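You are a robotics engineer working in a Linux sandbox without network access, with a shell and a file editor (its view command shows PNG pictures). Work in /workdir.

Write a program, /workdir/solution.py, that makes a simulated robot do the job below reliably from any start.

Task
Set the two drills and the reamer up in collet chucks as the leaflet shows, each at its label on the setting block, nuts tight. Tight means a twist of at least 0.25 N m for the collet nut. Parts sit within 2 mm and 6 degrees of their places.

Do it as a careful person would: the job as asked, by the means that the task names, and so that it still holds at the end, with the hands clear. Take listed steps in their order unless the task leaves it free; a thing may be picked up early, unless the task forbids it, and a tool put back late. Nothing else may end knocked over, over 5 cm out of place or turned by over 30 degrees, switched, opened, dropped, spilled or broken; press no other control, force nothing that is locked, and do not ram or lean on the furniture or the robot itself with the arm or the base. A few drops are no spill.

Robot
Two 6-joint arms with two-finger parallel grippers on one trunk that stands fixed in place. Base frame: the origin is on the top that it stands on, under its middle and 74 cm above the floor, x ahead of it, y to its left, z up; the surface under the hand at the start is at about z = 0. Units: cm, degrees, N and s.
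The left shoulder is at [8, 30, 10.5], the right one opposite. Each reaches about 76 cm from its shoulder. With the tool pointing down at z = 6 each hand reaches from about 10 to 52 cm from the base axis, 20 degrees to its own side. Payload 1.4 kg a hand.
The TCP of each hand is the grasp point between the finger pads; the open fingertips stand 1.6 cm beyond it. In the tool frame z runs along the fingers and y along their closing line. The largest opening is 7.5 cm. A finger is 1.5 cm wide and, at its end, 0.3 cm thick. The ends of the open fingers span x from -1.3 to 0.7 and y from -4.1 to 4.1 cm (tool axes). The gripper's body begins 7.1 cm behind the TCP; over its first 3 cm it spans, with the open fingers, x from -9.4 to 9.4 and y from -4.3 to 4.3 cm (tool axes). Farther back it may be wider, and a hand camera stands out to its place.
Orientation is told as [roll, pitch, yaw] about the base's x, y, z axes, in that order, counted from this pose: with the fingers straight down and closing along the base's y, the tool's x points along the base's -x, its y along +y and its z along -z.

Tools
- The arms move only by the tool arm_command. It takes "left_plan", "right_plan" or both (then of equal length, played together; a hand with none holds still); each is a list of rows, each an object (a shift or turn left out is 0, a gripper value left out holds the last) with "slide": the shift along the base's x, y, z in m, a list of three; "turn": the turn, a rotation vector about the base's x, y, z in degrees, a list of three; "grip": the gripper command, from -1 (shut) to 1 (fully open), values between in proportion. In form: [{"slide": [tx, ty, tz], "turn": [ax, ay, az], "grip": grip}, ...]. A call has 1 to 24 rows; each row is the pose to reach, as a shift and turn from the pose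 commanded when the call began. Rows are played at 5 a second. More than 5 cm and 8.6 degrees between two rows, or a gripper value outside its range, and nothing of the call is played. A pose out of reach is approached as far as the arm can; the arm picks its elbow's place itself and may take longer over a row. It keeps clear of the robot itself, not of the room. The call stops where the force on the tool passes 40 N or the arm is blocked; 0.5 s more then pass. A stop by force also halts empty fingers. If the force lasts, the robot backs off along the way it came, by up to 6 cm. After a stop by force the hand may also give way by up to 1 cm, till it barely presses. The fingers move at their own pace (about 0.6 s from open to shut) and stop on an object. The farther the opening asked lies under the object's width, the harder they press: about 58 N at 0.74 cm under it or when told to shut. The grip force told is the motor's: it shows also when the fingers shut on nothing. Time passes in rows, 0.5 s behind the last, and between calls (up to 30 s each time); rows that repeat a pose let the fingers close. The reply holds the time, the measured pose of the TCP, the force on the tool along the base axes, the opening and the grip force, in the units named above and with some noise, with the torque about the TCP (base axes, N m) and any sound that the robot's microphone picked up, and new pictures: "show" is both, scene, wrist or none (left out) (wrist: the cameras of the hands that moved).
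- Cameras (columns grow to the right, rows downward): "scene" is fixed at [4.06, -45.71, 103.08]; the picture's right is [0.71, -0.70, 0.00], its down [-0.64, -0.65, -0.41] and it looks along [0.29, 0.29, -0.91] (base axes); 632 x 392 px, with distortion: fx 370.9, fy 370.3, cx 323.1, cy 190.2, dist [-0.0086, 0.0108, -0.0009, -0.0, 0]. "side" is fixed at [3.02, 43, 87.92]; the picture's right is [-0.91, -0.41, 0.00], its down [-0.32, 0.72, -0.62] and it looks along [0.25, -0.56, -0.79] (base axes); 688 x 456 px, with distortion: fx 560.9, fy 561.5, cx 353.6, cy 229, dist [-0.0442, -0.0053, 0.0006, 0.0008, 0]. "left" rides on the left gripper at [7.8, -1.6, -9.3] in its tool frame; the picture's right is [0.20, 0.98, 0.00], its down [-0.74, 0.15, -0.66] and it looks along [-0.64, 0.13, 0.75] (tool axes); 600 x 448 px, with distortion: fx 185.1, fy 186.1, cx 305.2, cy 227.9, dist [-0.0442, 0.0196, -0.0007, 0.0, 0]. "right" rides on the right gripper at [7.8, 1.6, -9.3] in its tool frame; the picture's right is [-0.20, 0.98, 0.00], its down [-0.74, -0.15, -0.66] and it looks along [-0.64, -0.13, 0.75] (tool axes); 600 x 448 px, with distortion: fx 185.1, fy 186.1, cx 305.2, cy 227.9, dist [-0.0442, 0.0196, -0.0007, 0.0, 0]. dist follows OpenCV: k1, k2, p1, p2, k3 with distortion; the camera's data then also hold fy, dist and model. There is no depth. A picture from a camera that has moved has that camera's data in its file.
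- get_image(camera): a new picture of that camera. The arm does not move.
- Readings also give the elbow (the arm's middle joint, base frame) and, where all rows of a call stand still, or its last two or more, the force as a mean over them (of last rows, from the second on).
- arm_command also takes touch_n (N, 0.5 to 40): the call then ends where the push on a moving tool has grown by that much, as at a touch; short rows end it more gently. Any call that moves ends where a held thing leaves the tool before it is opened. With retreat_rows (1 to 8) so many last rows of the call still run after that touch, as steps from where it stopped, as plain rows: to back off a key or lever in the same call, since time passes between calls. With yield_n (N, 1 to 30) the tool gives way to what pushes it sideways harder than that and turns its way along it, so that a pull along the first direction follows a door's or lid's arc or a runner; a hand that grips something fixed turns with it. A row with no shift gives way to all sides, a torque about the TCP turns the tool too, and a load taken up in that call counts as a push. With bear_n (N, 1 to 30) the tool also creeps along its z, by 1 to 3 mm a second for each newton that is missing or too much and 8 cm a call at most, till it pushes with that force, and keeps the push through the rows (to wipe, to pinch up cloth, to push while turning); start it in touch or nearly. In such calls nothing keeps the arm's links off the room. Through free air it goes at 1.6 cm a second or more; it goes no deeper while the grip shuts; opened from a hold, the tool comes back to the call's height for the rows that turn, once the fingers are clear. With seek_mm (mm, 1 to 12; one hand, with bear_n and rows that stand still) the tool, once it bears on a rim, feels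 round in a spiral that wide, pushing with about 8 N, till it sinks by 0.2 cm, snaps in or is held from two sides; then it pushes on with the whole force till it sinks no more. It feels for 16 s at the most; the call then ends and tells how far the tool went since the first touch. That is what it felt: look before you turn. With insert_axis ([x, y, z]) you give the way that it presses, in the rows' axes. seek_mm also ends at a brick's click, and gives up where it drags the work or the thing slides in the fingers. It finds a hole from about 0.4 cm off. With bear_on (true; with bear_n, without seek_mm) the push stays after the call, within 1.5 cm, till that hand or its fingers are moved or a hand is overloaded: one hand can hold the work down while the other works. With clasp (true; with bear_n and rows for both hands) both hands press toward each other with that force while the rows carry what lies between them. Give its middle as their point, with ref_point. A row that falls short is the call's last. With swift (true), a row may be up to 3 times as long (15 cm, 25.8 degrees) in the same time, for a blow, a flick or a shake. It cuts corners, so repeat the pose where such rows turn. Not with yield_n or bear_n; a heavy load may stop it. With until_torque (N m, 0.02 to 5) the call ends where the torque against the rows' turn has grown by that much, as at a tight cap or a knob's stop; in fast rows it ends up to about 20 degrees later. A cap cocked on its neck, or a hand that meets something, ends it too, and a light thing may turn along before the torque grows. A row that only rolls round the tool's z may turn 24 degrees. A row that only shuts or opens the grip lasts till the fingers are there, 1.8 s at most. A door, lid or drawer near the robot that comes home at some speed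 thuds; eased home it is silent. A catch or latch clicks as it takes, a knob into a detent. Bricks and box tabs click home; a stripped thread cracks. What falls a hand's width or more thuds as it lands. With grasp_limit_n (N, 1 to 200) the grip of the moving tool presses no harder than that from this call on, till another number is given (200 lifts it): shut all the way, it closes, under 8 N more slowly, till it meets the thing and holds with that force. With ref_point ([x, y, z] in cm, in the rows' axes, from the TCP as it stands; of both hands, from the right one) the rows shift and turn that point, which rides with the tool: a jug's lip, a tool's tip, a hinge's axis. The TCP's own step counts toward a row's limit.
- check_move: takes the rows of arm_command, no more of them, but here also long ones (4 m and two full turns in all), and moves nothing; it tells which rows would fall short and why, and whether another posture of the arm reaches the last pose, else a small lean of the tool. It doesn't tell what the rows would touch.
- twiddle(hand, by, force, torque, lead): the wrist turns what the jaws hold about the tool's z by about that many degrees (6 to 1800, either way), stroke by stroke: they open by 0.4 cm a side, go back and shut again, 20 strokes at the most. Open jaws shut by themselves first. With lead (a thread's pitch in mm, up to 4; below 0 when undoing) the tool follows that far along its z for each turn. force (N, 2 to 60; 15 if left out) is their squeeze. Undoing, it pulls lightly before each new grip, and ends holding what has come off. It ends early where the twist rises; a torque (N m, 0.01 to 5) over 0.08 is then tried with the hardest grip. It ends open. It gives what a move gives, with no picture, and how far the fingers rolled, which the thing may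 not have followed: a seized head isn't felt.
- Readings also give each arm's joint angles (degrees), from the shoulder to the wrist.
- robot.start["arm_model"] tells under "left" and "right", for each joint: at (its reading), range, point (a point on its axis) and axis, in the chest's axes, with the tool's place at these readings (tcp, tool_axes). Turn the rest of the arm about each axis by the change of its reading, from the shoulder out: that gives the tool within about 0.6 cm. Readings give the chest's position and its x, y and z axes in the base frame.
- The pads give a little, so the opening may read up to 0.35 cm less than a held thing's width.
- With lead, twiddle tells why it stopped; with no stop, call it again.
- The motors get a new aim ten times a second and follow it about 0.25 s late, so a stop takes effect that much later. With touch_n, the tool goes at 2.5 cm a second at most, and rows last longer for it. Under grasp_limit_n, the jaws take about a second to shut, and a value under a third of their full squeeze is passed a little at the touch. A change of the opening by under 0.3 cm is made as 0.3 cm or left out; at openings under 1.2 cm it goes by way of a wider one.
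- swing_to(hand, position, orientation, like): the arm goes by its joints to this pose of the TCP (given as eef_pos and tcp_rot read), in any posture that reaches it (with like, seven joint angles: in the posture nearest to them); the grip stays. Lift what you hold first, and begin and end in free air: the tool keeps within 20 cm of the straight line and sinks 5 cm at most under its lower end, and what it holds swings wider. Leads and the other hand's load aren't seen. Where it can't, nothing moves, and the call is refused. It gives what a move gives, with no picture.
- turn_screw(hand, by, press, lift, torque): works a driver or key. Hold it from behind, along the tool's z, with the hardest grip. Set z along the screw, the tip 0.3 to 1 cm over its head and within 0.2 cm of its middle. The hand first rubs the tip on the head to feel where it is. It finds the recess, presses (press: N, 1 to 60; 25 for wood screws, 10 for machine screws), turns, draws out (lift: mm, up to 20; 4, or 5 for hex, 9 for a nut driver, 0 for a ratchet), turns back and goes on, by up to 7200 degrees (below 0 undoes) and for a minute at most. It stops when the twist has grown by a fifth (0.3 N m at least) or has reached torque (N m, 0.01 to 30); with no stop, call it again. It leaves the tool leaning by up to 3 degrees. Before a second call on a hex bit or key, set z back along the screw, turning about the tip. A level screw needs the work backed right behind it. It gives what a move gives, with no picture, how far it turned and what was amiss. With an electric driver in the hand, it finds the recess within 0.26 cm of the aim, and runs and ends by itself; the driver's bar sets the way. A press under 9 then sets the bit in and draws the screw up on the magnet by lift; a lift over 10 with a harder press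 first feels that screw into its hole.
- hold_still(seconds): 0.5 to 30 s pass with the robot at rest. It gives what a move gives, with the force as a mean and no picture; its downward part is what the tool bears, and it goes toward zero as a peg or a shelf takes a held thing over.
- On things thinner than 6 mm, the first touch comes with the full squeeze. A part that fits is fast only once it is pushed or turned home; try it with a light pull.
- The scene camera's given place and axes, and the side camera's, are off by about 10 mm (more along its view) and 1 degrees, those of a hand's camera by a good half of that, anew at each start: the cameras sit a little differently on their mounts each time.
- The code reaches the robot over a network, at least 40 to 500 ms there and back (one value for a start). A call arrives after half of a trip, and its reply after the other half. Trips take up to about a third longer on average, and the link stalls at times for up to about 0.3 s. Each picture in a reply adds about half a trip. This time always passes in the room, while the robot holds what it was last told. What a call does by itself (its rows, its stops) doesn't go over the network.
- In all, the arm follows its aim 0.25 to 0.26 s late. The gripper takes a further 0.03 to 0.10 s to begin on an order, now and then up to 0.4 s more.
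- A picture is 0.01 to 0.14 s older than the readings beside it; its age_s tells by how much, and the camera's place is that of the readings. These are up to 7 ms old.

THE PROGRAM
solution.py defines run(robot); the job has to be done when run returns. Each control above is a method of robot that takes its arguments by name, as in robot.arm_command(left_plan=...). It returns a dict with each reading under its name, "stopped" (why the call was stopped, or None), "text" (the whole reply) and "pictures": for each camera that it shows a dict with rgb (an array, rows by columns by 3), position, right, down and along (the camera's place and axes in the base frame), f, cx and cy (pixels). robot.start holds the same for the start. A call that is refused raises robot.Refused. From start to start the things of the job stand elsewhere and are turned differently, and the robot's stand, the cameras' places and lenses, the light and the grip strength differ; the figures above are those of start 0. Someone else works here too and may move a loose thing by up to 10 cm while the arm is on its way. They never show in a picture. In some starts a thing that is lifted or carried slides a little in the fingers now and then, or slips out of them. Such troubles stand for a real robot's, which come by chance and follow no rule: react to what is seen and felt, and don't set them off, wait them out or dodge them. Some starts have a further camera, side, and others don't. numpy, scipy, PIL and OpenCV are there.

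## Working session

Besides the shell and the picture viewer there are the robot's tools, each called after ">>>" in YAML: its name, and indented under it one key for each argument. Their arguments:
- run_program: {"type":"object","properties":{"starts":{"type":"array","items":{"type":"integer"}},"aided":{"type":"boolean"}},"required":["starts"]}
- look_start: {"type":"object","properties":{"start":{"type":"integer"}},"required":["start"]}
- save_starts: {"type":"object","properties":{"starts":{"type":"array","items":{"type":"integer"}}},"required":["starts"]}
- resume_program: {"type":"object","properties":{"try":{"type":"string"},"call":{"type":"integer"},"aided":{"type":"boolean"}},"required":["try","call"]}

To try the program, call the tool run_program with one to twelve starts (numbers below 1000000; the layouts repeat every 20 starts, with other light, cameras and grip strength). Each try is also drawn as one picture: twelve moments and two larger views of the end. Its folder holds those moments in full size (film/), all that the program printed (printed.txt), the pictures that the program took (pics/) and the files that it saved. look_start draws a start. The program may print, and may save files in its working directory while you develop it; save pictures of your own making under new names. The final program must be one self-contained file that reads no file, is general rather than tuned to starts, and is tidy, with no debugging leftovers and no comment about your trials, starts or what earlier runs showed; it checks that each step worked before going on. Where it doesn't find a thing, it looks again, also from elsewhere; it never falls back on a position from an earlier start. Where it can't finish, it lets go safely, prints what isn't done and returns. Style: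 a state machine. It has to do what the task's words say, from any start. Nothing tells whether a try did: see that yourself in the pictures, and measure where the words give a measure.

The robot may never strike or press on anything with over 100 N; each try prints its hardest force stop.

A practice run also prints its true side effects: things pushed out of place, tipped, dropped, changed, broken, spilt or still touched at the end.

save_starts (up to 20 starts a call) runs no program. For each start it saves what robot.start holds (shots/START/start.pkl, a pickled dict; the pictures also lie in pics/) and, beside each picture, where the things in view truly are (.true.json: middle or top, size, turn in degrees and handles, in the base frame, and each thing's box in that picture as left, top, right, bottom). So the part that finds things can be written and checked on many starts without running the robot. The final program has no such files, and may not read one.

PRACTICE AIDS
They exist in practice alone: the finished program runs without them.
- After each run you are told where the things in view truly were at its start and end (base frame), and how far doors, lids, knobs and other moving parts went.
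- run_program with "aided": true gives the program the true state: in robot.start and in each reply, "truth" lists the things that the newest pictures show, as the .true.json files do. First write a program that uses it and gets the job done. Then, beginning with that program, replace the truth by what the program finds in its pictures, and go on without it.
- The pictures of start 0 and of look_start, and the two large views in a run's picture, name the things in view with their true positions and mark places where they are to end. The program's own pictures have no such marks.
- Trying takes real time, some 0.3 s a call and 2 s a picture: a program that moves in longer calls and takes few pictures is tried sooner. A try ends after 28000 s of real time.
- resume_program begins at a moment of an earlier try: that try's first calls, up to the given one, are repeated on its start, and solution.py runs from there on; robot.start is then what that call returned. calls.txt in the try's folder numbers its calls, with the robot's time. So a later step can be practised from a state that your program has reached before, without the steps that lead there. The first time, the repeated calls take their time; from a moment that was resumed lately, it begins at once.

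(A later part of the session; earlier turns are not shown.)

```bash
cd /workdir; cat src/75_scout.py src/80_plans.py
```

```text
# ---------------------------------------------------------------- finding things in the pictures

def within_reach(places):
    return places[np.min([np.linalg.norm(places - foot(side), axis=1) for side in SIDES.values()], 0) < 64]


BENCH = within_reach(grid((2, 68), (-74, 54), 0.6))
WIDE_BENCH = grid((14, 74), (-68, 40), 1.2)
FIXTURES = {LEAFLET: 'leaflet', TOOL_STAND: 'tool stand', CHUCK_STAND: 'chuck stand'}


class Scout:
    """One search: the pictures taken for it, and the leads that came to nothing."""

    def __init__(self, chart, lost_at=None):
        self.chart, self.cell, self.lost_at = chart, chart.cell, lost_at
        self.views, self.refuted = [], []
        self.places = within_reach(grid((4, 62), (-70, 50), 2))
        self.coverage = np.zeros(len(self.places))
        self.looks = 0

    def add(self, view):
        self.views = [*self.views[-11:], self.chart.bearings(view)]
        told = Sight(self.cell, view).read(self.places + Z, np.zeros((1, 3)), np.array([CLEAR]))[:, 0, 1]
        self.coverage += told ** 3

    def sights(self, but=(), last=12):
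        return [Sight(self.cell, view, but) for view in self.cell.recall(self.views[-last:])]

    def remeasure(self):
        for view in self.cell.recall(self.views):
            self.chart.bearings(view)

    def next_spot(self):
        """The part of the bench most worth a further look."""
        self.looks += 1
        want = np.exp(-1.5 * self.coverage) * (self.chart.ground(self.places) < 1)
        if self.lost_at is not None:
            want *= np.exp(-np.linalg.norm((self.places - self.lost_at)[:, :2], axis=1) / 12)
        gaps = np.linalg.norm(self.places[:, None] - self.places, axis=2)
        best = (np.exp(-(gaps / 8) ** 2) @ want).argmax()
        self.coverage += 0.5 * np.exp(-(gaps[best] / 10) ** 2)
        return self.places[best]

    def find_fixtures(self):
        cell, fixed = self.cell, self.chart.fixed
        if BLOCK not in fixed:
            found = [(*best, view) for view in cell.recall(self.views)
                     for best in search([Sight(cell, view)], BLOCK, BENCH)]
            score, pose, view = max(found, key=lambda item: item[0], default=(0, None, None))
            if score < 0.45:
                return
            fixed[BLOCK] = cell.add('block', BLOCK, pose, spread_of((1.5, 1.5, 0.02), (0.02, 0.02, 3)))
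            self.views.insert(0, self.views.pop(self.views.index(view)))
            self.remeasure()
        known = len(fixed)
        for shape, name in FIXTURES.items():
            for score, pose in search(self.sights(), shape, WIDE_BENCH) if shape not in fixed else ():
                if score > 0.5:
                    fixed[shape] = cell.add(name, shape, pose, spread_of((0.8, 0.8, 0.02), (0.02, 0.02, 3)))
        if len(fixed) > known:
            self.remeasure()

    def review(self):
        """Forget the stands and loose parts whose places the pictures show to be empty."""
        stands = [thing for thing in self.chart.fixed.values() if thing.shape in (TOOL_STAND, CHUCK_STAND)]
        for thing in stands + self.chart.loose:
            sights = [Sight(self.cell, view, [thing]) for view in self.cell.recall(self.views[-4:])]
            if likeness(sights, thing.shape, thing.pose.R, thing.pose.p + grid((-1, 1), (-1, 1), 0.5)).max() < -0.15:
                self.chart.forget(thing)

    def find_tools(self):
        """Tell the tools in their stand apart by their colours."""
        parts = [part for part in self.chart.missing if part.shape in TOOLS]
        holes = [hole for hole in self.chart.holes(TOOLS[0])
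                 if all(norm(part.pose.p - hole) > 1 for part in self.chart.loose)]
        if parts and holes:
            sights = self.sights()
            scores = np.array([likeness(sights, part.shape, np.eye(3), np.array(holes)) for part in parts])
            for i, j in zip(*linear_sum_assignment(-scores)):
                if scores[i, j] > 0.1 or self.lost_at is None:
                    self.chart.admit(parts[i], Pose(holes[j]))

    def find_parts(self):
        """Enter the parts that plainly stand upright. Gives the best lead on another: the part and a place."""
        leads = []
        self.find_tools()
        for kind in dict.fromkeys(part.kind for part in self.chart.missing):
            parts = [part for part in self.chart.missing if part.kind is kind]
            places = BENCH
            for shape, place in self.refuted:
                places = places[(np.linalg.norm((places - place)[:, :2], axis=1) > 3) | (shape is not kind.shape)]
            for part, (score, pose) in zip(parts, search(self.sights(), kind.shape, places, len(parts))):
                if score > kind.least and pose.axis[2] > 0.99 and self.lost_at is None:
                    self.chart.admit(part, pose)
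                elif score > kind.least * max(0.8 - 0.08 * self.looks, 0.3):
                    leads.append((score / kind.least, part, pose @ kind.shape.centre))
        return max(leads, key=lambda lead: lead[0])[1:] if leads else None

    def guesses(self, sights, shape, place):
        """The likeliest poses of a shape near a place: at rest on the bench, in a hole, or propped up."""
        cells = grid((-12, 12), (-12, 12), 0.25)
        ground = self.chart.ground(cells + place).reshape(97, 97)
        shifts = grid((-3.2, 3.2), (-3.2, 3.2), 0.4)
        turns = [(about(Z, yaw) @ rest.pose.R, 0.0) for rest in RESTS[shape]
                 for yaw in range(0, rest.yaws.stop, max(rest.yaws.step // 2, 1))]
        if ground[16:-16, 16:-16].any():
            turns += [(turning(Z, way), 0.08) for way in sphere(1500 if shape in TOOLS else 300)
                      if shape not in TOOLS or way[0] > 0 and abs(way[2]) < 0.8]
        found = [(likeness(sights, shape, np.eye(3), hole[None])[0] + 0.05, Pose(hole))
                 for hole in self.chart.holes(shape) if norm((hole - place)[:2]) < 5]
        for R, handicap in turns:
            cloud = (shape.cloud[::len(shape.cloud) // 150 + 1] - shape.centre) @ R.T
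            at = np.rint((shifts[:, None, :2] + cloud[:, :2] + 12) / 0.25).astype(int)
            heights = (ground[at[..., 1], at[..., 0]] - cloud[:, 2]).max(1)
            places = place * (1, 1, 0) + shifts + np.outer(heights, Z) - R @ shape.centre
            scores = likeness(sights, shape, R, places)
            found.append((scores.max() - handicap, Pose(places[scores.argmax()], R)))
        chosen = []
        for score, pose in sorted(found, key=lambda item: -item[0]):
            if len(chosen) < 6 and all(angle(pose.axis, other.axis) > 14 for _, other in chosen):
                chosen.append((score, pose))
        return chosen

    def examine(self, part, place):
        """Make out a part's pose near a place in the last two pictures; False if it is not there."""
        cell, chart = self.cell, self.chart
        trials = []
        for score, pose in self.guesses(self.sights(last=2), part.shape, place):
            for spin in part.spins:
                trials.append([score, pose @ Pose(R=about(Z, spin))])
        for view in cell.recall(self.views[-2:]):
            for trial in trials:
                chart.admit(part, trial[1])
                trial[0] += merit(cell.align(view, part)[0]) / 2
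        score, pose = max(trials, key=lambda trial: trial[0])
        chart.admit(part, pose)
        fits = [cell.measure(view, part, 0.3) for view in cell.recall(self.views[-2:])]
        if score < 0.8 or not any(fits):
            chart.forget(part)
            self.refuted.append((part.shape, place))
            return False
        for seat in chart.seats(part.kind):
            if norm(part.pose.p - seat.pose().p) < 0.6 and angle(part.pose.axis, Z) < 6:
                chart.settle(part, seat)
        return True


# ---------------------------------------------------------------- choosing how to take and place a part

PITCHES = (8, 15, 25, 35, 45, 53, 60, 75, 90, 105, 118, 128, 140, 155, 170, -15, -35, -50, -60, -75, -90, -110, -130)
STAND_OFF, LEAST_GAP = 5.5, 0.3
STROKE_OPENING = NUT_HOLD.width + 1.2


@cache
def adjusted(shape, hold, pitch, hand):
    """A hold, moved along the part until the fingers miss the rest of it; None if they never do."""
    for rise in (0, 0.3, 0.6, 0.9):
        moved = replace(hold, height=hold.height + rise)
        clouds = [moved.grasp(azimuth, pitch).local(shape.cloud) for azimuth in (0, 45, 90)]
        if hand.gaps(np.vstack(clouds), hold.opening - (1.2 if hold.width < 4.3 else 0.8)).min() > 0.28:
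            return moved
    return None


def backed(tool, distance):
    return tool.shifted(-tool.axis * distance)


def crowding(room, tools, width):
    """A cost for how near some tool poses bring an arm to other things."""
    gap = min(room.gap(room.arm.linkage.joints_for(tool), width) for tool in tools)
    return np.inf if gap < LEAST_GAP else max(0.7 / gap - 0.35, 0)


def cheapest(options):
    """Of (first cost, functions for further costs, item), the least total cost and its item."""
    best = np.inf, None
    for cost, further, item in sorted(options, key=lambda option: option[0]):
        for each in further:
            cost += each() if cost < best[0] else 0
        if cost < best[0]:
            best = cost, item
    return best


@dataclass
class Transfer:
    """One arm takes a part with a grasp and sets it down in a seat."""
    arm: Arm
    part: Part
    hold: Hold
    grasp: Pose
    seat: Seat
    planned: Pose
    spin: float = 0.0

    def taking(self):
        """The grasp follows the part's place and axis, but not its spin."""
        pose = self.part.pose
        return Pose(pose.p, turning(self.planned.axis, pose.axis) @ self.planned.R) @ self.grasp

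    def placing(self, lift):
        return self.seat.pose(self.spin, lift) @ self.part.placement.inverse

    def misfit(self):
        """How far the part is beside its seat, how far above it, and how much it leans."""
        seat, pose = self.seat.pose(self.spin), self.part.pose
        return norm((pose.p - seat.p)[:2]), (pose.p - seat.p)[2], angle(pose.axis, seat.axis)


class Planner:
    """Chooses arms, grasps, resting places and viewpoints, shunning the tool poses that have failed."""

    def __init__(self, chart):
        self.chart, self.cell = chart, chart.cell
        self.shunned = []

    def strain(self, arm, tools):
        """A cost for how near some tool poses bring an arm to its limits."""
        postures = [arm.linkage.joints_for(tool) for tool in tools]
        least = min(map(slack, postures))
        if least < 2.5:
            return np.inf
        shun = sum(2 * np.exp(-norm(np.divide(tools[0].gap(other), (4, 25))) ** 2) for other in self.shunned)
        return 3 / least + 0.5 * (postures[0][5] / 100) ** 2 + 0.5 * ((postures[0][4] - 90) / 50) ** 2 + shun

    def lift_for(self, kind, pose):
        """How far a part has to rise to be free of its hole and of the bench."""
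        if any(norm(hole - pose.p) < 1 for hole in self.chart.holes(kind.shape)):
            return 5.2 if kind is CHUCK_KIND else 4.2
        return 2.5

    def grasps(self, shape, hold, pose, hand):
        """The grasps that come from above, each no deeper than the bench allows."""
        first = bearing(-pose.R[2]) if abs(pose.axis[2]) < 0.95 else 0
        tips = hand.extremes(hold.opening)[0]
        for azimuth, pitch in itertools.product(first + np.arange(0, 360, 15), PITCHES):
            tool = pose @ hold.grasp(azimuth, pitch)
            if tool.axis[2] < -0.45 and abs(tool.R[2, 1]) < 0.55:
                depth = round(hold.depth + max(0.15 - (tool @ tips)[:, 2].min(), 0) / -tool.axis[2], 1)
                fitted = depth < 1.55 and adjusted(shape, replace(hold, depth=depth), pitch, hand)
                if fitted:
                    yield fitted, azimuth, pitch

    def placing(self, room, seat, grasp, hold):
        """The least cost of setting down a part that is grasped so, and the spin for it."""
        options = []
        for spin in seat.spins:
            low, high = (seat.pose(spin, lift) @ grasp for lift in (0, seat.entry + 1.5))
            tools = [low, high, backed(low, 3.5)]
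            options.append((self.strain(room.arm, tools), [partial(crowding, room, tools, hold.opening)], spin))
        return cheapest(options)

    def room_at(self, arm, part, seat):
        return Room(arm, [part, *self.chart.stack(seat.station)], alone=True)

    def direct(self, part, pose, seat):
        """The least cost of bringing a part from a pose to a seat in one go, and the way to do it."""
        kind, options = part.kind, []
        lift = self.lift_for(kind, pose)

        @cache
        def placing(room, hold, azimuth, pitch):
            return self.placing(room, seat, hold.grasp(azimuth, pitch), hold)[0]

        for arm in self.cell.arms:
            here, there = Room(arm, [part], alone=True), self.room_at(arm, part, seat)
            for basic in kind.holds[:1] if seat.carrier else kind.holds:
                for hold, azimuth, pitch in self.grasps(kind.shape, basic, pose, arm.hand.shape):
                    grasp = hold.grasp(azimuth, pitch)
                    tool = pose @ grasp
                    tools = [tool, backed(tool, 2.5), backed(tool, STAND_OFF), tool.shifted(Z * lift)]
                    slant = abs(pitch - 10) if seat.carrier else angle(tool.axis, -Z)
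                    cost = self.strain(arm, tools) + min(slant / 35, 1.5) ** 2 + abs(tool.R[2, 1]) * (pose.axis[2] < 0.9)
                    further = (partial(placing, there, hold, azimuth if len(seat.spins) < 3 else 0, pitch),
                               partial(crowding, here, tools, hold.opening))
                    options.append((cost, further, Transfer(arm, part, hold, grasp, seat, pose)))
        return cheapest(options)

    def free_spots(self, part, near):
        """Some free spots in the middle of the bench, the roomiest and nearest first."""
        spots = grid((18, 44), (-50, 26), 4)
        free = np.minimum(Room(self.cell.right, [part], alone=True).tree.query(spots + 2 * Z)[0], 11)
        order = np.argsort(np.linalg.norm(spots - near, axis=1) / 8 - free)
        chosen = []
        for spot in spots[order][free[order] > 6.5]:
            if len(chosen) < 6 and all(norm(spot - other) > 9 for other in chosen):
                chosen.append(spot)
        return chosen

    def rests(self, part, leans=(0,)):
        """Seats on the bench: upright, then lying, with the upper end raised by each of the leans."""
        shape = part.shape
        spots = self.free_spots(part, (part.centre + self.chart.block.centre) / 2)
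        if shape is NUT or shape in COLLETS:
            yield from (Seat(Pose(spot)) for spot in spots)
        lying = next(rest.pose.R for rest in RESTS[shape] if abs(rest.pose.axis[2]) < 0.5)
        for lean, spot, heading in itertools.product(leans, spots, range(0, 360, 45)):
            R = about(Z, heading) @ about(X, -lean) @ lying
            reach = shape.corners @ R.T
            yield Seat(Pose(spot - (R @ shape.centre) * (1, 1, 0) - Z * reach[:, 2].min(), R))

    def relay(self, part, seats):
        """A first leg to a rest from which the part can be brought to one of the seats."""
        best = np.inf, None
        for rest in self.rests(part):
            second = min(self.direct(part, rest.pose(spin), seat)[0] for seat in seats for spin in [0])
            if second < best[0]:
                first, transfer = self.direct(part, part.pose, rest)
                best = min(best, (first + second, transfer), key=lambda option: option[0])
                if best[0] < 4.5:
                    break
        return best[1]

    def transfer(self, kind):
        """The next move toward setting in a part of this kind, or None."""
        seats, parts = self.chart.seats(kind), [part for part in self.chart.loose if part.kind is kind]
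        for seat in seats:
            _, transfer = cheapest((cost, (), transfer) for cost, transfer in
                                   (self.direct(part, part.pose, seat) for part in parts))
            if transfer:
                return transfer
        return next(filter(None, (self.relay(part, seats[:1]) for part in parts)), None)

    def spin(self, move):
        """The best spin in which to set down the part as it now lies in the fingers, or None."""
        room = self.room_at(move.arm, move.part, move.seat)
        room.load = None
        return self.placing(room, move.seat, move.part.placement.inverse, move.hold)[1]

    def aside(self, move):
        """A move that puts the part in hand down on the bench, or None."""
        moves = (replace(move, seat=rest) for rest in self.rests(move.part, (0, 15, 30, 45, 60, 90)))
        return next((each for each in moves if self.spin(each) is not None), None)

    def stroke(self, nut):
        """The arm, the pitch and the first and last azimuth of the widest stroke for turning a nut."""
        options = []
        for arm in self.cell.arms:
            room = Room(arm, self.chart.stack(nut.station), alone=True)
            azimuths = bearing(nut.centre - foot(arm.side)) + np.arange(-100, 101, 10)
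            for pitch in (0, 8, 15, 25, 35, 45):
                span = []
                for azimuth in azimuths:
                    tool = Pose(nut.pose.p) @ NUT_HOLD.grasp(azimuth, pitch)
                    tools = [tool.shifted(Z * 0.3), tool.shifted(-0.7 * Z)]
                    free = self.strain(arm, tools) < 1.6 and crowding(room, tools, STROKE_OPENING) < 0.6
                    span = span[-15:] + [azimuth] if free else []
                    if len(span) > 3:
                        options.append((len(span) - pitch / 6, arm, pitch, span[-1], span[0]))
        return max(options, key=lambda option: option[0])[1:] if options else None

    def vantage(self, point, distance, eyes):
        """An arm and a tool pose from which to see a point, unlike the earlier eyes if that can be."""
        around = point + ring(2, 0.5, 6)[:, :3]
        options = []

        def covered(eye):
            return 3 * self.cell.behind_things(eye, around).mean()

        for arm in self.cell.arms:
            room = Room(arm, alone=True)
            for azimuth, pitch, more in itertools.product(range(0, 360, 20), (0, 15, 30, 45, 60), (0, 4, 10, 20)):
                tool = Pose(point) @ Hold(0, distance + more, 0).grasp(azimuth, pitch)
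                eye = tool @ arm.camera.placement.p
                alike = sum(max(1 - angle(eye - point, other - point) / 45, 0) for other in eyes)
                cost = self.strain(arm, [tool]) + 3 * alike + pitch / 40 + more / 8 if tool.p[2] > 11.5 else np.inf
                options.append((cost, [partial(covered, eye), partial(crowding, room, [tool], 7.5)], (arm, tool)))
        return cheapest(options)[1]
```

```bash
cd /workdir; cat src/90_job.py; cat dev/job.py dev/build.sh dev/rec.py
```

```text
# ---------------------------------------------------------------- the job, as a state machine

class State(Enum):
    SURVEY, SEARCH, INSPECT, CHOOSE, APPROACH, GRASP, CARRY, INSERT, RELEASE, TIGHTEN, RECOVER, FINISH = range(12)


LOOKOUTS = {'right': (-55, -5, 40), 'left': (10, -30, -65)}
THREAD_PITCH, TIGHT_TORQUE, MOST_TURN = 0.15, 0.5, 2400
MOST_LOOKS, MOST_SETBACKS = 18, 10


class Job:
    """Each state is a method that does one step, checks it, and names the next state."""

    def __init__(self, robot):
        self.robot, self.cell = robot, Cell(robot)
        self.chart = Chart(self.cell)
        self.planner, self.scout = Planner(self.chart), Scout(self.chart)
        self.move = self.lead = None
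        self.setbacks = self.setbacks_in_hand = 0
        self.state = State.SURVEY

    def run(self):
        while self.state:
            self.step()

    def step(self):
        try:
            self.state = getattr(self, self.state.name.lower())()
        except (Setback, self.robot.Refused) as trouble:
            print(f'{self.state.name.lower()}: {trouble}')
            self.setbacks += 1
            self.state = State.RECOVER if self.state is not State.FINISH else None

    def make_way(self, arm):
        for other in self.cell.arms:
            if other is not arm:
                park(other)

    def lose(self, part, why):
        """Give up the belief about where a part is, and have it searched for near its last place."""
        self.scout = Scout(self.chart, part.centre)
        self.chart.forget(part)
        raise Setback(f'the {part.name} {why}')

    # ------------------------------------------------------------ looking for things

    def survey(self):
        cell = self.cell
        for arm in cell.arms:
            self.scout.add(cell.picture(arm.name))
        for arm in (cell.right, cell.left):
            for heading in LOOKOUTS[arm.name]:
                opening = 7.5 if heading == LOOKOUTS[arm.name][0] else 0
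                travel(arm, facing_out(arm.side, heading, 24, 21, 12), opening, show='wrist')
                self.scout.add(cell.picture(arm.name))
            park(arm)
        self.scout.add(cell.picture('scene'))
        return State.SEARCH

    def peer_at(self, point, distance, eyes=()):
        """Take a picture of a point for the search. Gives the place it was taken from."""
        vantage = self.planner.vantage(point, distance, eyes)
        if not vantage:
            return point + Z
        arm, tool = vantage
        self.planner.shunned.append(tool)
        self.make_way(arm)
        travel(arm, tool, 7.5, show='wrist')
        self.scout.add(self.cell.picture(arm.name))
        return arm.camera.pose.p

    def search(self):
        scout, chart = self.scout, self.chart
        scout.find_fixtures()
        self.lead = scout.find_parts() if chart.block else None
        if self.lead and len(scout.refuted) < MOST_LOOKS:
            return State.INSPECT
        if not chart.missing or scout.looks >= MOST_LOOKS:
            return State.CHOOSE if chart.block else State.FINISH
        self.peer_at(scout.next_spot(), 16)
        return State.SEARCH

    def inspect(self):
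        part, place = self.lead
        self.peer_at(place, 9, [self.peer_at(place, 9)])
        self.scout.examine(part, place)
        return State.SEARCH

    # ------------------------------------------------------------ moving a part

    def choose(self):
        chart = self.chart
        self.move, self.setbacks_in_hand = None, 0
        if any(part.kind is NUT_KIND and part.station is not None and not part.tight for part in chart.parts):
            return State.TIGHTEN
        level = min(len(chart.stack(station)) for station in range(3))
        if level == len(STEPS):
            return State.FINISH
        kinds = [kind for kind in dict.fromkeys(STEPS[level]) if chart.seats(kind)]
        for kind in sorted(kinds, key=lambda kind: chart.seats(kind)[0].pose().p[1]):
            self.move = self.planner.transfer(kind)
            if self.move:
                return State.APPROACH
        self.scout = Scout(chart)
        self.setbacks += 3
        raise Setback(f'no {kinds[0].name} is within reach')

    def see_part(self):
        move = self.move
        if not self.chart.recognise(self.chart.look(move.arm), move.part):
            self.lose(move.part, 'is not where it was')

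    def approach(self):
        move = self.move
        self.make_way(move.arm)
        travel(move.arm, backed(move.taking(), STAND_OFF), move.hold.opening + 0.3, show='wrist')
        self.see_part()
        distance, degrees = move.planned.gap(move.part.pose)
        return State.GRASP if distance < 1 and degrees < 8 else State.CHOOSE

    def grasp(self):
        move = self.move
        arm, part, hold = move.arm, move.part, move.hold
        arm.glide(backed(move.taking(), 2.5), opening=hold.opening, show='wrist')
        self.see_part()
        for _ in range(3):
            arm.glide(move.taking(), 0.6, touch_n=10)
            if arm.pose.gap(move.taking())[0] < 0.25:
                break
        if arm.pose.gap(move.taking())[0] > 0.45:
            raise Setback(f'the hand does not get to the {part.name}')
        lift = self.planner.lift_for(part.kind, part.pose)
        arm.grip(0)
        if not hold.fits(arm.width):
            self.lose(part, 'is not between the fingers')
        held = arm.pose.inverse @ part.pose
        held = held.shifted(-Y * (held @ (Z * hold.height))[1])
        part.put(held, doubt(part.shape, held.R, 0.1, 1, 2, Z * hold.height), arm.linkage)
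        arm.held, part.hold = part, hold
        arm.glide(arm.pose.shifted(Z * lift), 1.5, show='wrist')
        self.see_load()
        return State.CARRY

    def slide(self, size=1.0):
        """How the part may have moved in the fingers."""
        part = self.move.part
        return doubt(part.shape, part.placement.R, (0.3 * size, 0.03, 0.5 * size), (0.5, 6 * size, 0.5), 3,
                     Z * part.hold.height)

    def see_load(self, hidden=False):
        """Measure the seat, and how the part lies in the fingers; it may be hidden once it is in."""
        move, part = self.move, self.move.part
        view = self.chart.look(move.arm)
        for below in self.chart.stack(move.seat.station):
            if norm(below.centre - move.arm.pose.p) < 20:
                self.cell.measure(view, below, 0.45)
        if hidden:
            self.cell.measure(view, part, 0.45)
        elif not any(self.cell.track(view, part, self.slide(size), least, part.spins)
                     for size, least in ((1, 0.5), (3, 0.45), (1, 0.3))):
            raise Setback(f'the {part.name} cannot be made out between the fingers')

    def carry(self):
        move = self.move
        move.spin = self.planner.spin(move)
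        if move.spin is None:
            raise Setback(f'the {move.part.name} cannot be set down as it is held')
        travel(move.arm, move.placing(move.seat.entry + 1.5), show='wrist')
        if move.seat.carrier:
            self.see_load()
        return State.INSERT

    def lowest(self):
        """How far above its seat the part has to be let go, for the fingers to stay clear."""
        move = self.move
        room = Room(move.arm)
        return next((lift for lift in np.arange(0, move.seat.entry, 0.1) if move.seat.carrier is None
                     or room.hand_gap(move.placing(lift), move.arm.width + 0.2) > 0.25), move.seat.entry)

    def line_up(self, nudge):
        """Hover just above the seat until the pictures show the part in line with it."""
        move = self.move
        for lift in (0.8, 0.4, 0.3, 0.3):
            move.arm.glide(move.placing(move.seat.entry + lift).shifted(nudge), 0.6, show='wrist')
            self.see_load()
            if lift < 0.5 and move.misfit()[0] < 0.1 + norm(nudge):
                break

    def lower(self, nudge):
        """Lower the part until it is down or something stops it; whether it is down."""
        move = self.move
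        entry, lowest = move.seat.entry, self.lowest()
        lifts = [*np.arange(entry + 0.1, entry - 0.6, -0.2), *np.arange(entry - 0.9, lowest, -0.45)]
        lifts = [lift for lift in lifts if lift > lowest] + [lowest if lowest else -0.3] * 2
        for _ in range(3):
            before = move.misfit()[1]
            goals = [move.placing(lift).shifted(nudge) for lift in lifts if lift < before]
            move.arm.play(move.arm.postures(goals or [move.arm.pose]), touch_n=7, show='wrist')
            self.see_load(hidden=True)
            if move.misfit()[1] < lowest + 0.35:
                return True
            if before - move.misfit()[1] < 0.25:
                break
        return False

    def feel_rim(self):
        """A tool stopped by the collet's face tells the height of its foot, which one camera cannot."""
        move, kalman = self.move, self.cell.kalman
        x, y, _ = move.part.pose.p
        kalman.loosen(move.part.slot, self.slide())
        kalman.observe(vec(0, 0, 1, y, -x, 0) @ (move.part.jacobian() - move.seat.carrier.jacobian()),
                       move.seat.entry - 0.05 - move.misfit()[1], 0.06)
        self.see_load(hidden=True)

    def insert(self):
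        move = self.move
        if not move.seat.carrier:
            move.arm.glide(move.placing(-0.4), 0.4, touch_n=6)
            return State.RELEASE
        for attempt in range(6):
            nudge = about(Z, attempt * 137) @ X * 0.08 * np.sqrt(max(attempt - 1, 0))
            self.line_up(nudge)
            if self.lower(nudge):
                return State.RELEASE
            if move.part.shape in TOOLS:
                if move.misfit()[1] < move.seat.entry - 2:
                    return State.RELEASE
                self.feel_rim()
            if move.part.shape is CHUCK:
                move.spin += (-1) ** attempt * 2 * attempt
        raise Setback(f'the {move.part.name} does not go in')

    def release(self):
        move = self.move
        arm, part, seat = move.arm, move.part, move.seat
        arm.held = None
        if seat.carrier:
            self.chart.settle(part, seat)
        else:
            self.chart.admit(part, seat.pose(move.spin))
        arm.grip(move.hold.opening)
        arm.glide(backed(arm.pose, 3.5), 1.5, show='wrist')
        if not seat.carrier:
            self.see_part()
            return State.CHOOSE
        leeway = doubt(part.shape, part.placement.R, (0.15, 0.15, 0.5), 3)
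        fit = self.cell.track(self.chart.look(arm), part, leeway, 0.35)
        _, above, lean = move.misfit()
        if not fit or above > (1.2 if part.shape in TOOLS else 0.5) or lean > 6:
            self.lose(part, 'does not sit in its place')
        self.chart.settle(part, seat)
        self.setbacks, self.planner.shunned = 0, []
        return State.CHOOSE

    # ------------------------------------------------------------ tightening

    def tighten(self):
        nut = next(part for part in self.chart.parts if part.kind is NUT_KIND and part.station is not None
                   and not part.tight)
        chuck, plan = nut.carrier, self.planner.stroke(nut)
        if not plan:
            raise Setback('neither arm can turn the nut')
        arm, pitch, first, last = plan

        def tool(azimuth):
            return Pose(chuck.pose @ (Z * nut.placement.p[2])) @ NUT_HOLD.grasp(azimuth, pitch)

        def heading():
            return (first + last) / 2 + wrap(bearing(-arm.pose.R[:, 0]) - (first + last) / 2)

        def swing(end):
            count = int(abs(end - heading()) / 7.8) + 1
            return arm.postures(map(tool, [*np.linspace(heading(), end, count + 1)[1:], end]))

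        def turn(end, opening, rests, **options):
            start = heading()
            reply = arm.play([arm.linkage.q] * rests + swing(end), opening, 0.3, **options)
            nut.placement = nut.placement.shifted(-Z * (start - heading()) / 360 * THREAD_PITCH)
            if not NUT_HOLD.fits(arm.width):
                raise Setback('the fingers did not close on the nut')
            return start - heading(), reply['stopped']

        self.make_way(arm)
        middle = (first + last) / 2
        travel(arm, backed(tool(middle), 3.5), STROKE_OPENING + 0.6, show='wrist')
        self.cell.measure(self.chart.look(arm), chuck, 0.4)
        arm.glide(tool(middle), 1.0, opening=STROKE_OPENING)
        turned = 0
        while turned < MOST_TURN:
            arm.play([arm.linkage.q] + swing(first), STROKE_OPENING, 0.3)
            degrees, stopped = turn(last, NUT_HOLD.width - 0.35, 2, until_torque=0.3)
            turned += degrees
            while stopped and heading() > last - 3:
                turned += turn(heading() - 3, 0, 2)[0]
                nut.tight = arm.torque[2] > TIGHT_TORQUE
                if nut.tight:
                    arm.grip(STROKE_OPENING + 0.6)
                    arm.glide(backed(arm.pose, 3.5), 1.5, show='wrist')
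                    return State.CHOOSE
        raise Setback('the nut does not come tight')

    # ------------------------------------------------------------ when something goes wrong

    def recover(self):
        move = self.move
        if self.setbacks > MOST_SETBACKS + 4:
            return State.FINISH
        if move and move.arm.held and move.hold.fits(move.arm.width):
            return self.recover_in_hand()
        if move:
            self.move = None
            if move.arm.held:
                self.scout = Scout(self.chart, move.part.centre)
                self.chart.forget(move.part)
                move.arm.held = None
            elif move.part in self.chart.loose:
                self.planner.shunned.append(move.taking())
        for arm in self.cell.arms:
            if Room(arm, alone=True).gap(arm.linkage.q, arm.width) < 1:
                arm.grip(min(arm.width + 1.5, 7.5))
                arm.glide(backed(arm.pose, 3), 1.5)
        if self.setbacks > MOST_SETBACKS:
            return State.FINISH
        if not self.chart.missing:
            return State.CHOOSE
        self.cell.take(self.robot.hold_still(seconds=2))
        if move:
            self.scout.add(self.cell.picture(move.arm.name))
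        return State.SEARCH

    def recover_in_hand(self):
        """Try another way to the seat; failing that, put the part down to take it anew."""
        move = self.move
        self.setbacks_in_hand += 1
        if move.spin is not None:
            self.planner.shunned.append(move.placing(0))
        if Room(move.arm, alone=True).gap(move.arm.linkage.q, move.arm.width) < 0.5:
            move.arm.glide(move.arm.pose.shifted(Z * np.clip(move.seat.entry + 1 - move.misfit()[1], 1, 9)), 1.0)
        if self.setbacks_in_hand > 1 or self.setbacks > MOST_SETBACKS:
            self.move = self.planner.aside(move) or move
        return State.CARRY

    def finish(self):
        for station, colour in enumerate(('red', 'blue', 'yellow')):
            stack = self.chart.stack(station)
            undone = [f'no {step[station].name} is set in' for step in STEPS[len(stack):]]
            if undone or not stack[-1].tight:
                print(f'Not done at the {colour} label:', ', '.join(undone) or 'the nut is not tight')
        for arm in self.cell.arms:
            park(arm)


def run(robot):
    Job(robot).run()
RESUME=None; LIMIT=None
def _wrap(cls,name,after):
    f=getattr(cls,name)
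    def g(self,*a,**k):
        out=f(self,*a,**k); after(self,out,*a,**k); return out
    setattr(cls,name,g)
def _fit(f): return 'sup %.2f len %d off %.1f'%(f.support,f.length,norm(f.offset)) if f else 'NOFIT'
_wrap(Cell,'track',lambda s,o,view,thing,*a,**k: note('  track',desc(thing),_fit(o)))
_wrap(Job,'see_load',lambda s,o,*a,**k: note('  load',np.round(s.move.misfit(),2) if s.move.spin is not None else '', 'F',s.move.arm.force,'w',s.move.arm.width))
_wrap(Chart,'resemblance',lambda s,o,view,part: note('  resemblance',part.name,o))
_wrap(Chart,'forget',lambda s,o,thing: note('  forget',thing.name))
_wrap(Scout,'examine',lambda s,o,part,place: note('  examine',part.name,place,o,desc(part)))
_wrap(Job,'peer_at',lambda s,o,point,*a,**k: note('  peer',point,'from',o))
def _moved(s,o,*a,**k):
    if k.get('touch_n') or k.get('until_torque') and o['stopped'] or k.get('bear_n'): st(s,'  play')
_wrap(Arm,'play',_moved)
_wrap(Arm,'grip',lambda s,o,*a,**k: st(s,'  grip'))
_print=print
def print(*a,**k):
    if 'file' not in k: note('!!',*a)
    _print(*a,**k)
def main(r):
    if r.start['time']>1:
        job=restore(r,*RESUME); job.robot=job.cell.robot=r; job.cell.take(r.start)
    else: job=Job(r)
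    while job.state:
        checkpoint(job); s=job.state; t=time.process_time()
        note('==',s.name,'t=%.0f'%last()['time'],'cpu=%.0f'%t)
        job.step()
        if s.name in('SURVEY','SEARCH') and job.state is not State.SEARCH:
            for th in job.cell.things[1:]: note('   ',desc(th))
        if s is State.CHOOSE and job.state is State.APPROACH:
            m=job.move; note('   plan',m.arm.name,desc(m.part),'->',m.seat.station,'pitch %.0f'%np.degrees(np.arctan2(-m.grasp.R[2,0],-m.grasp.R[2,2])),'tilt %.0f'%angle(m.taking().axis,-Z))
        save_log()
        if LIMIT and LIMIT(job): break
    import resource; note('END t=%.0f cpu=%.0f rss=%d'%(last()['time'],time.process_time(),resource.getrusage(0).ru_maxrss/1000))
#!/bin/bash
# build.sh job.py ['python line' ...] -> solution.py with recorder ; build.sh final -> clean
cd /workdir
if [ "$1" = final ]; then cat src/*.py > solution.py; else cat src/*.py dev/rec.py dev/$1 > solution.py; shift; for l in "$@"; do echo "$l" >> solution.py; done; fi
python3 -m py_compile solution.py
import pickle, traceback, os, glob, time
LOG=[]; BASE=[0]
_out=open('notes.txt','w')
np.set_printoptions(precision=2, suppress=True, linewidth=250)
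def callno(): return len(LOG)-1+BASE[0]
def note(*a):
    print('[%d]'%callno(),*[round(float(x),2) if isinstance(x,(float,np.floating)) else x for x in a],file=_out,flush=True)
def _strip(o):
    o=dict(o)
    if o.get('pictures'): o['pictures']={c:{k:v for k,v in p.items() if k!='rgb'} for c,p in o['pictures'].items()}
    return o
class Rec:
    def __init__(self, robot):
        self._r = robot; LOG.append(('start', {}, _strip(robot.start))); self.start = robot.start; self.Refused = robot.Refused
    def __getattr__(self, name):
        f = getattr(self._r, name)
        def call(**kw):
            try: out = f(**kw)
            except self.Refused as e:
                LOG.append((name,kw,{'refused':str(e)})); note('REFUSED',e); raise
            LOG.append((name, kw, _strip(out)))
            if out.get('stopped'): note('   stopped:',out['stopped'][:90])
            if 'heard' in out.get('text',''): note('   ',[l for l in out['text'].split('\n') if 'heard' in l])
            return out
        return call
def _consts():
    c={}
    for n,v in list(globals().items()):
        if n.isupper() and isinstance(v,(Shape,Kind)): c[n]=v
        if n.isupper() and isinstance(v,list) and v and isinstance(v[0],(Shape,Kind)): c.update({n+str(i):x for i,x in enumerate(v)})
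    for n,v in list(c.items()):
        for i,h in enumerate(getattr(v,'holds',())): c[n+'.hold%d'%i]=h
    c.update({n:v for n,v in globals().items() if isinstance(v,type) and v.__module__==Pose.__module__})
    c.update({'State.'+s.name:s for s in State})
    return c
def checkpoint(obj):
    ids={id(v):n for n,v in _consts().items()}
    class P(pickle.Pickler):
        def persistent_id(s,o):
            if isinstance(o,Rec): return 'robot'
            if isinstance(o,View): return 'view'
            return ids.get(id(o))
    os.makedirs('ck',exist_ok=True)
    with open('ck/%d.pkl'%callno(),'wb') as f: P(f).dump(obj)
def restore(r,run,call):
    c=_consts(); c['robot']=r; c['view']=None; BASE[0]=call
    class U(pickle.Unpickler):
        def persistent_load(s,n): return c[n]
    return U(open(glob.glob('/workdir/runs/%s/ck/%d.pkl'%(run,call))[0],'rb')).load()
def save_log():
    pickle.dump([('skip',{},{})]*BASE[0]+LOG, open('log.pkl', 'wb'))
def last(): return [o for n,k,o in LOG[-4:] if 'time' in o and 'right_width' in o][-1]
def st(arm,tag=''):
    o=last(); note(tag,'p',arm.pose.p,'w',arm.width,'F',arm.force,'T',arm.torque)
def truth(name,near):
    T=next((o['truth'] for n,k,o in LOG[::-1] if o.get('truth')),[])
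    ts=[t for t in T if t['name']==name]
    if ts:
        t=min(ts,key=lambda t:norm(near-t['centre'])); return 'true-est %s yaw %s tilt %s'%(np.array(t['centre'])-near,t['yaw'],t['tilt'])
    return ''
def desc(part):
    return '%s %s yaw %.1f tilt %.1f %s'%(part.name,part.centre,bearing(part.pose.R[:,0]),angle(part.pose.axis,Z),truth('collet '+part.name if part.name in('chuck','nut') else part.name,part.centre))
def run(robot):
    r = Rec(robot)
    try: main(r)
    except Exception: traceback.print_exc(); traceback.print_exc(file=_out)
    finally: save_log(); _out.close()
```

```bash
cd /workdir; cat dev/e12.py dev/replay.py dev/lib.py dev/brief.sh; grep -E "SEEK|before|tight|stopped" runs/018_start9/notes.txt | cut -c1-260
```

```text
exec(open('/workdir/dev/job.py').read().split('def main')[0])
def true_of(part,near):
    name='collet '+part.name if part.name in('chuck','nut') else part.name
    T=next((o['truth'] for n,k,o in LOG[::-1] if o.get('truth')),[])
    known=[q.centre for q in JOB.chart.parts if q is not part and q.kind is part.kind and q in JOB.cell.things]
    ts=[t for t in T if t['name']==name and all(norm(k-t['centre'])>2.5 for k in known)]
    return min(ts,key=lambda t:norm(near-t['centre'])) if ts else None
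def until(job,*states):
    while job.state and job.state not in states:
        note('==',job.state.name,'t=%.0f'%last()['time']); job.step()
def drops(job):
    rng=np.random.default_rng(int(abs(job.chart.block.pose.p[0])*1e4)); ch=job.chart
    order=[9,6,4,7,10,8,3,11,5,0]
    for i in order:
      try:
        part=ch.parts[i]
        if part not in job.cell.things: continue
        seat=Seat(ch.block.pose@Pose(((i%3-1)*SOCKET_PITCH,0,0.8+part.kind.seat)),part.kind.entry)
        one=replace(part.kind,holds=part.kind.holds[:1]); k=part.kind
        job.move=m=job.planner.direct(part,part.pose,seat)[1]
        if not m: note('no plan',part.name); continue
        job.state=State.APPROACH
        for _ in range(2): job.approach()
        job.grasp(); m.spin=job.planner.spin(m) or 0
        q=m.arm.linkage.joints_for(m.placing(seat.entry+1.5)); rows=Room(m.arm).route(q,m.arm.width,.2)
        f=rng.uniform(.1,1); n=max(int(len(rows)*f),1)
        m.arm.play(rows[:n]); at=part.centre; m.arm.held=None
        m.arm.play((rows+[q]*3)[n:n+2],m.hold.width+2.5)
        job.scout=Scout(ch,at); ch.forget(part)
        job.cell.take(job.robot.hold_still(seconds=2))
        job.scout.add(job.cell.picture(m.arm.name)); t=true_of(part,at)
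        job.cell.picture('scene'); t=true_of(part,at) or t
        note('DROP',i,part.name,'from',at,'f',f,t and (t['centre'],t['yaw'],t['tilt']))
        job.peer_at(at*(1,1,0),16); t=true_of(part,at) or t
        checkpoint(job)
        if not t: continue
        place=np.array(t['centre'])
        job.peer_at(place,9,[job.peer_at(place,9)]); checkpoint(job)
        t=true_of(part,place) or t
        note('SEEN',i,part.name,t['centre'],t['yaw'],t['tilt'])
        job.scout.examine(part,place); job.planner.shunned=[]
      except (Setback,job.robot.Refused) as e:
        note('!!',e); job.state=State.RECOVER
        for a in job.cell.arms:
            if a.held: ch.forget(a.held); a.held=None; a.grip(7.5)
      save_log()
def seeks(job):
    STEPS_=STEPS; ch=job.chart; rng=np.random.default_rng(1)
    for level in range(4):
        kind=STEPS[level][1]; seat=[s for s in ch.seats(kind) if s.station==1][0]
        job.move=m=cheapest((c,(),t) for c,t in (job.planner.direct(p,p.pose,seat) for p in ch.loose if p.kind is kind))[1]
        job.approach(); job.move=m=job.planner.direct(m.part,m.part.pose,seat)[1]; job.approach()
        job.grasp(); job.carry(); arm=m.arm
        for off,bear,mm in ((0.2,5,4),(0.3,8,5),(0.4,5,6),(0.3,3,5)):
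            nudge=about(Z,rng.uniform(0,360))@X*off
            job.line_up(nudge); arm.glide(m.placing(seat.entry-0.1).shifted(nudge),0.3,touch_n=4); t0=last()['time']; note('before',np.round(m.misfit(),2),nudge)
            axis=arm.reading.R@arm.pose.R.T@-Z
            o=arm.play([arm.linkage.q]*2,bear_n=bear,seek_mm=mm,insert_axis=axis.tolist(),show='wrist'); arm.aim=arm.reading
            job.see_load(hidden=True); note('SEEK',m.part.name,off,bear,mm,'dt',last()['time']-t0,np.round(m.misfit(),2),desc(m.part),'|',o['text'].split('\n')[-1][:300],'|',o['text'].split('\n')[-2][:100])
            up=seat.entry+1-m.misfit()[1]
            arm.glide(arm.pose.shifted(Z*up),0.6,show='wrist'); job.see_load(); save_log()
        job.insert(); job.release()
    job.tighten(); note('tight',ch.stack(1)[-1].tight,[desc(p) for p in ch.stack(1)])
def main(r):
    global JOB
    JOB=job=Job(r); note(os.getcwd())
    until(job,State.CHOOSE)
    for th in job.cell.things[1:]: note('   ',desc(th))
    stand=[t for t in r.start['truth'] if t['name']=='chuck stand'][0]['centre']
    (seeks if any(norm(np.subtract(stand,s))<.3 for s in SEEK_AT) else drops)(job)
    import resource; note('END t=%.0f cpu=%.0f rss=%d'%(last()['time'],time.process_time(),resource.getrusage(0).ru_maxrss/1000))
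# offline replay of a logged run from a checkpoint
exec(open('/workdir/dev/lib.py').read())
os.makedirs('/tmp/rp',exist_ok=True); os.chdir('/tmp/rp')
exec(open('/workdir/dev/rec.py').read())
_out=sys.stdout
class Stop(Exception): pass
class Replay:
    class Refused(Exception): pass
    def __init__(s,run,call): s.L=load(run); s.i=call; s.start=s.L[call][2]; s.until=10**9
    def __getattr__(s,name):
        def call(**kw):
            s.i+=1
            if s.i>s.until or s.i>=len(s.L): raise Stop()
            n,k,o=s.L[s.i]
            if n!=name: raise Stop('diverged at %d: %s vs %s'%(s.i,name,n))
            return o
        return call
def at(run,call):
    LOG.clear(); rp=Replay(run,call); r=Rec(rp)
    job=restore(r,run,call); job.robot=job.cell.robot=r; job.cell.take(r.start); return job,rp
def cks(run): return sorted(int(os.path.basename(f)[:-4]) for f in glob.glob('/workdir/runs/%s/ck/*.pkl'%run))
def seen(run,call):
    """job at the last checkpoint before the call, with the arms and picture of that call (no measurements)"""
    job,rp=at(run,max(c for c in cks(run) if c<call))
    for i in range(rp.i+1,call+1):
        if 'time' in rp.L[i][2]: job.cell.take(dict(rp.L[i][2],pictures=rp.L[i][2].get('pictures') if i==call else None)); LOG.append(rp.L[i])
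    return job
def out(ims,cols): sheet(ims,cols,'/workdir/v/o.png')
# loads src/*.py into this namespace + debug helpers
import os; os.environ['OPENBLAS_NUM_THREADS']='1'
import glob as _g, sys, pickle, time
for _f in sorted(_g.glob('/workdir/src/*.py')):
    exec(compile(open(_f).read(), _f, 'exec'))
sys.path.insert(0,'/workdir/dev')
from mos import load, sheet
np.set_printoptions(precision=2, suppress=True, linewidth=200)
class Fake:
    def __init__(self, start): self.start = start
def overlay(cell, view, things, k=2, crop=None, pad=25):
    im = np.clip(view.image*1.25,0,255).astype(np.uint8)[:, :, ::-1]
    allu=[]
    pts=[]
    for t in things:
        P = view.camera.pose.inverse @ t.pose
        e = t.shape.outline(P.local(np.zeros(3)))
        e = e[view.frames(P @ e[:, :3])]
        if not len(e): continue
        h = cell.hidden(view.camera, t.pose @ e[:, :3], [t])
        for s in getattr(t.shape,'solids',[]): h |= s.hides(P.local(np.zeros(3)), e[:, :3], -0.07)
        u = view.pixels(P @ e[~h, :3]); pts.append(u)
        u2 = view.pixels(P @ (e[~h, :3]+0.01*e[~h,3:6])); 
        if crop is t: allu.append(view.pixels(P @ e[:, :3]))
    x0=y0=0
    if allu:
        a=np.vstack(allu); c=(a.min(0)+a.max(0))/2; r=(a.max(0)-a.min(0)).max()/2+pad
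        x0,y0=(c-r).astype(int); n=int(2*r)
        im=cv2.copyMakeBorder(im,400,400,400,400,0)[y0+400:y0+400+n,x0+400:x0+400+n]
        k=k/n
    im = cv2.resize(im, None, fx=k, fy=k, interpolation=cv2.INTER_CUBIC)
    for u in pts:
        for x, y in u: cv2.circle(im, (int(((x-x0+.5)*k-.5)*8), int(((y-y0+.5)*k-.5)*8)), 9, (0,255,0), -1, cv2.LINE_AA, 3)
    return im
def label(im,s):
    cv2.putText(im,s,(3,14),0,0.45,(0,0,0),3); cv2.putText(im,s,(3,14),0,0.45,(0,255,255),1); return im
SHAPES={'collet chuck':CHUCK,'collet nut':NUT,'large collet':COLLETS[0],'small collet':COLLETS[1],'medium collet':COLLETS[2],'spot drill':TOOLS[0],'twist drill':TOOLS[1],'reamer':TOOLS[2],'chuck stand':CHUCK_STAND,'drill stand':TOOL_STAND,'leaflet':LEAFLET}
def truth_of(log):
    T={}
    for n,k,o in log:
        for t in o.get('truth',[]): T[(t['name'],tuple(t['centre']))]=t
    return list(T.values())
def true_pose(t):
    s=SHAPES[t['name']]
    return Pose(np.array(t['centre'])-Z*(s.height/2 if s is not NUT else 1.3), about(Z,t['yaw']))
#!/bin/bash
# brief.sh RUN [from to] : compact notes
awk -v a=${2:-0} -v b=${3:-99999} '{n=substr($1,2,length($1)-2)+0} n>=a&&n<=b' /workdir/runs/$1/notes.txt | grep -v '^\[[0-9]*\]     [a-z]' | sed -e 's/  */ /g' -e 's/true-est/T/' -e 's/\[ /[/g' -e 's/ \]/]/g' -e 's/stopped in row/row/' -e 's/ cpu=[0-9]*$//' | cut -c1-${W:-150}
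[23] before [0.27 3.98 0.17] [-0.2  -0.01  0.  ]
[24] SEEK chuck 0.2 5 4 dt 17.2 [0.21 3.9  1.26] chuck [ 26.12 -23.5    9.22] yaw 89.3 tilt 1.2 true-est [-0.72  0.4   0.08] yaw -89.0 tilt 2 | chest axes: [[1.0, 0.0, 0.0], [0.0, 1.0, 0.0], [0.0, 0.0, 1.0]] | chest position: [0.01, -0.0, 10.48]
[28] before [0.43 3.9  0.34] [ 0.29 -0.09  0.  ]
[29] SEEK chuck 0.3 8 5 dt 20.0 [ 0.87 -0.37  3.92] chuck [ 26.83 -23.55   4.94] yaw 85.2 tilt 3.9 true-est [-0.83  0.45  0.36] yaw -88.0 tilt 1 | chest axes: [[1.0, 0.0, 0.0], [0.0, 1.0, 0.0], [0.0, 0.0, 1.0]] | chest position: [0.01, -0.0, 10.48]
[33] before [0.41 3.92 0.08] [0.25 0.31 0.  ]
[34]    stopped: stopped in row 2 (right hand): it sank and bears again, or is held from two sides; the com
[34] SEEK chuck 0.4 5 6 dt 10.8 [ 0.46 -0.11  0.98] chuck [ 26.63 -23.45   5.21] yaw 89.7 tilt 1.0 true-est [-0.63  0.45  0.09] yaw -90.0 tilt 0 | stopped in row 2 (right hand): it sank and bears again, or is held from two sides; the commanded pose is now the 
[38] before [0.24 3.84 0.17] [ 0.28 -0.1   0.  ]
[39] SEEK chuck 0.3 3 5 dt 23.4 [0.75 0.01 4.18] chuck [ 26.68 -23.42   5.32] yaw 89.7 tilt 4.2 true-est [-0.68  0.52  0.08] yaw -90.0 tilt 2 | chest axes: [[1.0, 0.0, 0.0001], [0.0, 1.0, 0.0], [-0.0001, 0.0, 1.0]] | chest position: [0.01, -0.0, 10.48]
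[44]    stopped: stopped in row 13 (right hand): the force on the tool changed by as much as was asked; the
[56] before [0.24 2.3  0.05] [-0.08  0.19  0.  ]
[57] SEEK small collet 0.2 5 4 dt 19.9 [0.06 0.26 1.32] small collet [ 26.39 -23.27   9.49] yaw 75.1 tilt 1.8 true-est [-0.39  0.37  0.01] yaw 178.0 tilt 3 | chest axes: [[1.0, 0.0, 0.0], [0.0, 1.0, 0.0], [0.0, 0.0, 1.0]] | chest position: [0.01, -0.0, 10.48]
[62] before [0.28 2.23 0.09] [-0.27  0.14  0.  ]
[63] SEEK small collet 0.3 8 5 dt 19.0 [0.06 0.27 3.33] small collet [ 26.34 -23.4    9.49] yaw 75.0 tilt 3.8 true-est [-0.34  0.4   0.01] yaw 178.0 tilt 5 | chest axes: [[1.0, 0.0, 0.0001], [0.0, 1.0, -0.0001], [-0.0001, 0.0001, 1.0]] | chest position: [0.01,
[67]    stopped: stopped in row 4 (right hand): the force on the tool changed by as much as was asked; the 
[67] before [0.43 2.36 0.22] [ 0.19 -0.35  0.  ]
[68]    stopped: stopped in row 2 (right hand): it sank and bears again, or is held from two sides; the com
[68] SEEK small collet 0.4 5 6 dt 10.1 [0.05 0.24 1.65] small collet [ 26.35 -23.43   9.47] yaw 75.2 tilt 2.0 true-est [-0.35  0.43 -0.07] yaw 178.0 tilt 3 | stopped in row 2 (right hand): it sank and bears again, or is held from two sides; the commanded pose 
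[73] before [0.36 2.19 0.16] [-0.25  0.16  0.  ]
[74] SEEK small collet 0.3 3 5 dt 21.8 [0.18 0.36 4.09] small collet [ 26.3  -23.64   9.58] yaw 75.4 tilt 4.2 true-est [-0.4   0.44 -0.08] yaw 178.0 tilt 5 | chest axes: [[1.0, 0.0, 0.0], [0.0, 1.0, 0.0], [0.0, 0.0, 1.0]] | chest position: [0.01, -0.0, 10.48]
[90] before [0.22 4.36 0.06] [-0.19 -0.06  0.  ]
[91] SEEK twist drill 0.2 5 4 dt 17.2 [0.11 4.35 2.22] twist drill [ 26.2  -23.41  15.96] yaw 44.2 tilt 2.6 true-est [-0.7   0.31  0.24] yaw -45.0 tilt 5 | chest axes: [[1.0, 0.0, 0.0001], [0.0, 1.0, 0.0], [-0.0001, 0.0, 1.0]] | chest position: [0.01, -0.0, 10
[95] before [0.33 4.45 0.21] [0.3  0.05 0.  ]
[96]    stopped: stopped in row 2 (right hand): it sank and bears again, or is held from two sides; the com
[96] SEEK twist drill 0.3 8 5 dt 8.0 [ 0.78 -0.36  2.92] twist drill [ 26.88 -23.29  11.27] yaw 45.0 tilt 3.3 true-est [-0.78  0.29  0.43] yaw -44.0 tilt 3 | stopped in row 2 (right hand): it sank and bears again, or is held from two sides; the commanded pose 
[100] before [0.41 4.37 0.3 ] [ 0.01 -0.4   0.  ]
[101]    stopped: stopped in row 2 (right hand): it sank and bears again, or is held from two sides; the com
[101] SEEK twist drill 0.4 5 6 dt 19.2 [ 1.72 -1.25  0.55] twist drill [ 24.91 -24.42  10.39] yaw 45.4 tilt 0.8 true-est [-0.81  0.32  0.51] yaw -43.0 tilt 8 | stopped in row 2 (right hand): it sank and bears again, or is held from two sides; the commanded pos
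[106] before [0.26 4.48 0.08] [-0.29 -0.07  0.  ]
[107]    stopped: stopped in row 2 (right hand): it sank and bears again, or is held from two sides; the com
[107] SEEK twist drill 0.3 3 5 dt 17.0 [ 0.85 -0.46  3.5 ] twist drill [ 26.92 -23.39  11.17] yaw 45.3 tilt 3.7 true-est [-0.82  0.29  0.53] yaw -43.0 tilt 2 | stopped in row 2 (right hand): it sank and bears again, or is held from two sides; the commanded pos
[124] before [0.15 7.56 0.25] [-0.1   0.18  0.  ]
[125] SEEK nut 0.2 5 4 dt 24.2 [ 0.08 -0.    2.57] nut [ 26.4  -23.42  10.58] yaw -60.7 tilt 2.9 true-est [-0.5   0.42  0.12] yaw -75.0 tilt 1 | chest axes: [[1.0, 0.0, 0.0], [0.0, 1.0, 0.0], [0.0, 0.0, 1.0]] | chest position: [0.01, -0.0, 10.48]
[129] before [0.23 7.53 0.2 ] [ 0.07 -0.29  0.  ]
[130] SEEK nut 0.3 8 5 dt 21.3 [0.13 0.01 2.97] nut [ 26.41 -23.5   10.59] yaw -62.0 tilt 3.2 true-est [-0.51  0.4   0.11] yaw -76.0 tilt 1 | chest axes: [[1.0, 0.0, 0.0], [0.0, 1.0, 0.0], [0.0, 0.0, 1.0]] | chest position: [0.01, -0.0, 10.48]
[134] before [0.38 7.52 0.24] [-0.13  0.38  0.  ]
[135] SEEK nut 0.4 5 6 dt 24.4 [0.11 0.   2.86] nut [ 26.4  -23.34  10.59] yaw -61.8 tilt 3.2 true-est [-0.5   0.44  0.11] yaw -76.0 tilt 1 | chest axes: [[1.0, 0.0, 0.0], [0.0, 1.0, 0.0], [0.0, 0.0, 1.0]] | chest position: [0.01, -0.0, 10.48]
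[139] before [0.33 7.52 0.35] [-0.29  0.09  0.  ]
[140]    stopped: stopped in row 2 (right hand): it sank and bears again, or is held from two sides; the com
[140] SEEK nut 0.3 3 5 dt 13.7 [0.32 0.38 1.42] nut [ 26.25 -23.09  10.97] yaw -61.0 tilt 1.8 true-est [-0.55  0.39  0.03] yaw -75.0 tilt 0 | stopped in row 2 (right hand): it sank and bears again, or is held from two sides; the commanded pose is now the measu
[144]    stopped: stopped in row 21 (right hand): the force on the tool changed by as much as was asked; the
[168]    stopped: stopped in row 20 (right hand): the torque grew by the amount asked; the commanded pose is
[174] tight True ['chuck [ 26.4  -23.42   5.35] yaw 89.7 tilt 0.4 true-est [-0.4   0.42 -0.05] yaw -92.0 tilt 0', 'small collet [ 26.21 -23.44   9.28] yaw 74.8 tilt 1.8 true-est [-0.21  0.44 -0.08] yaw -171.0 tilt 0', 'twist drill [ 26.29 -23.43  11.65] yaw 44
```

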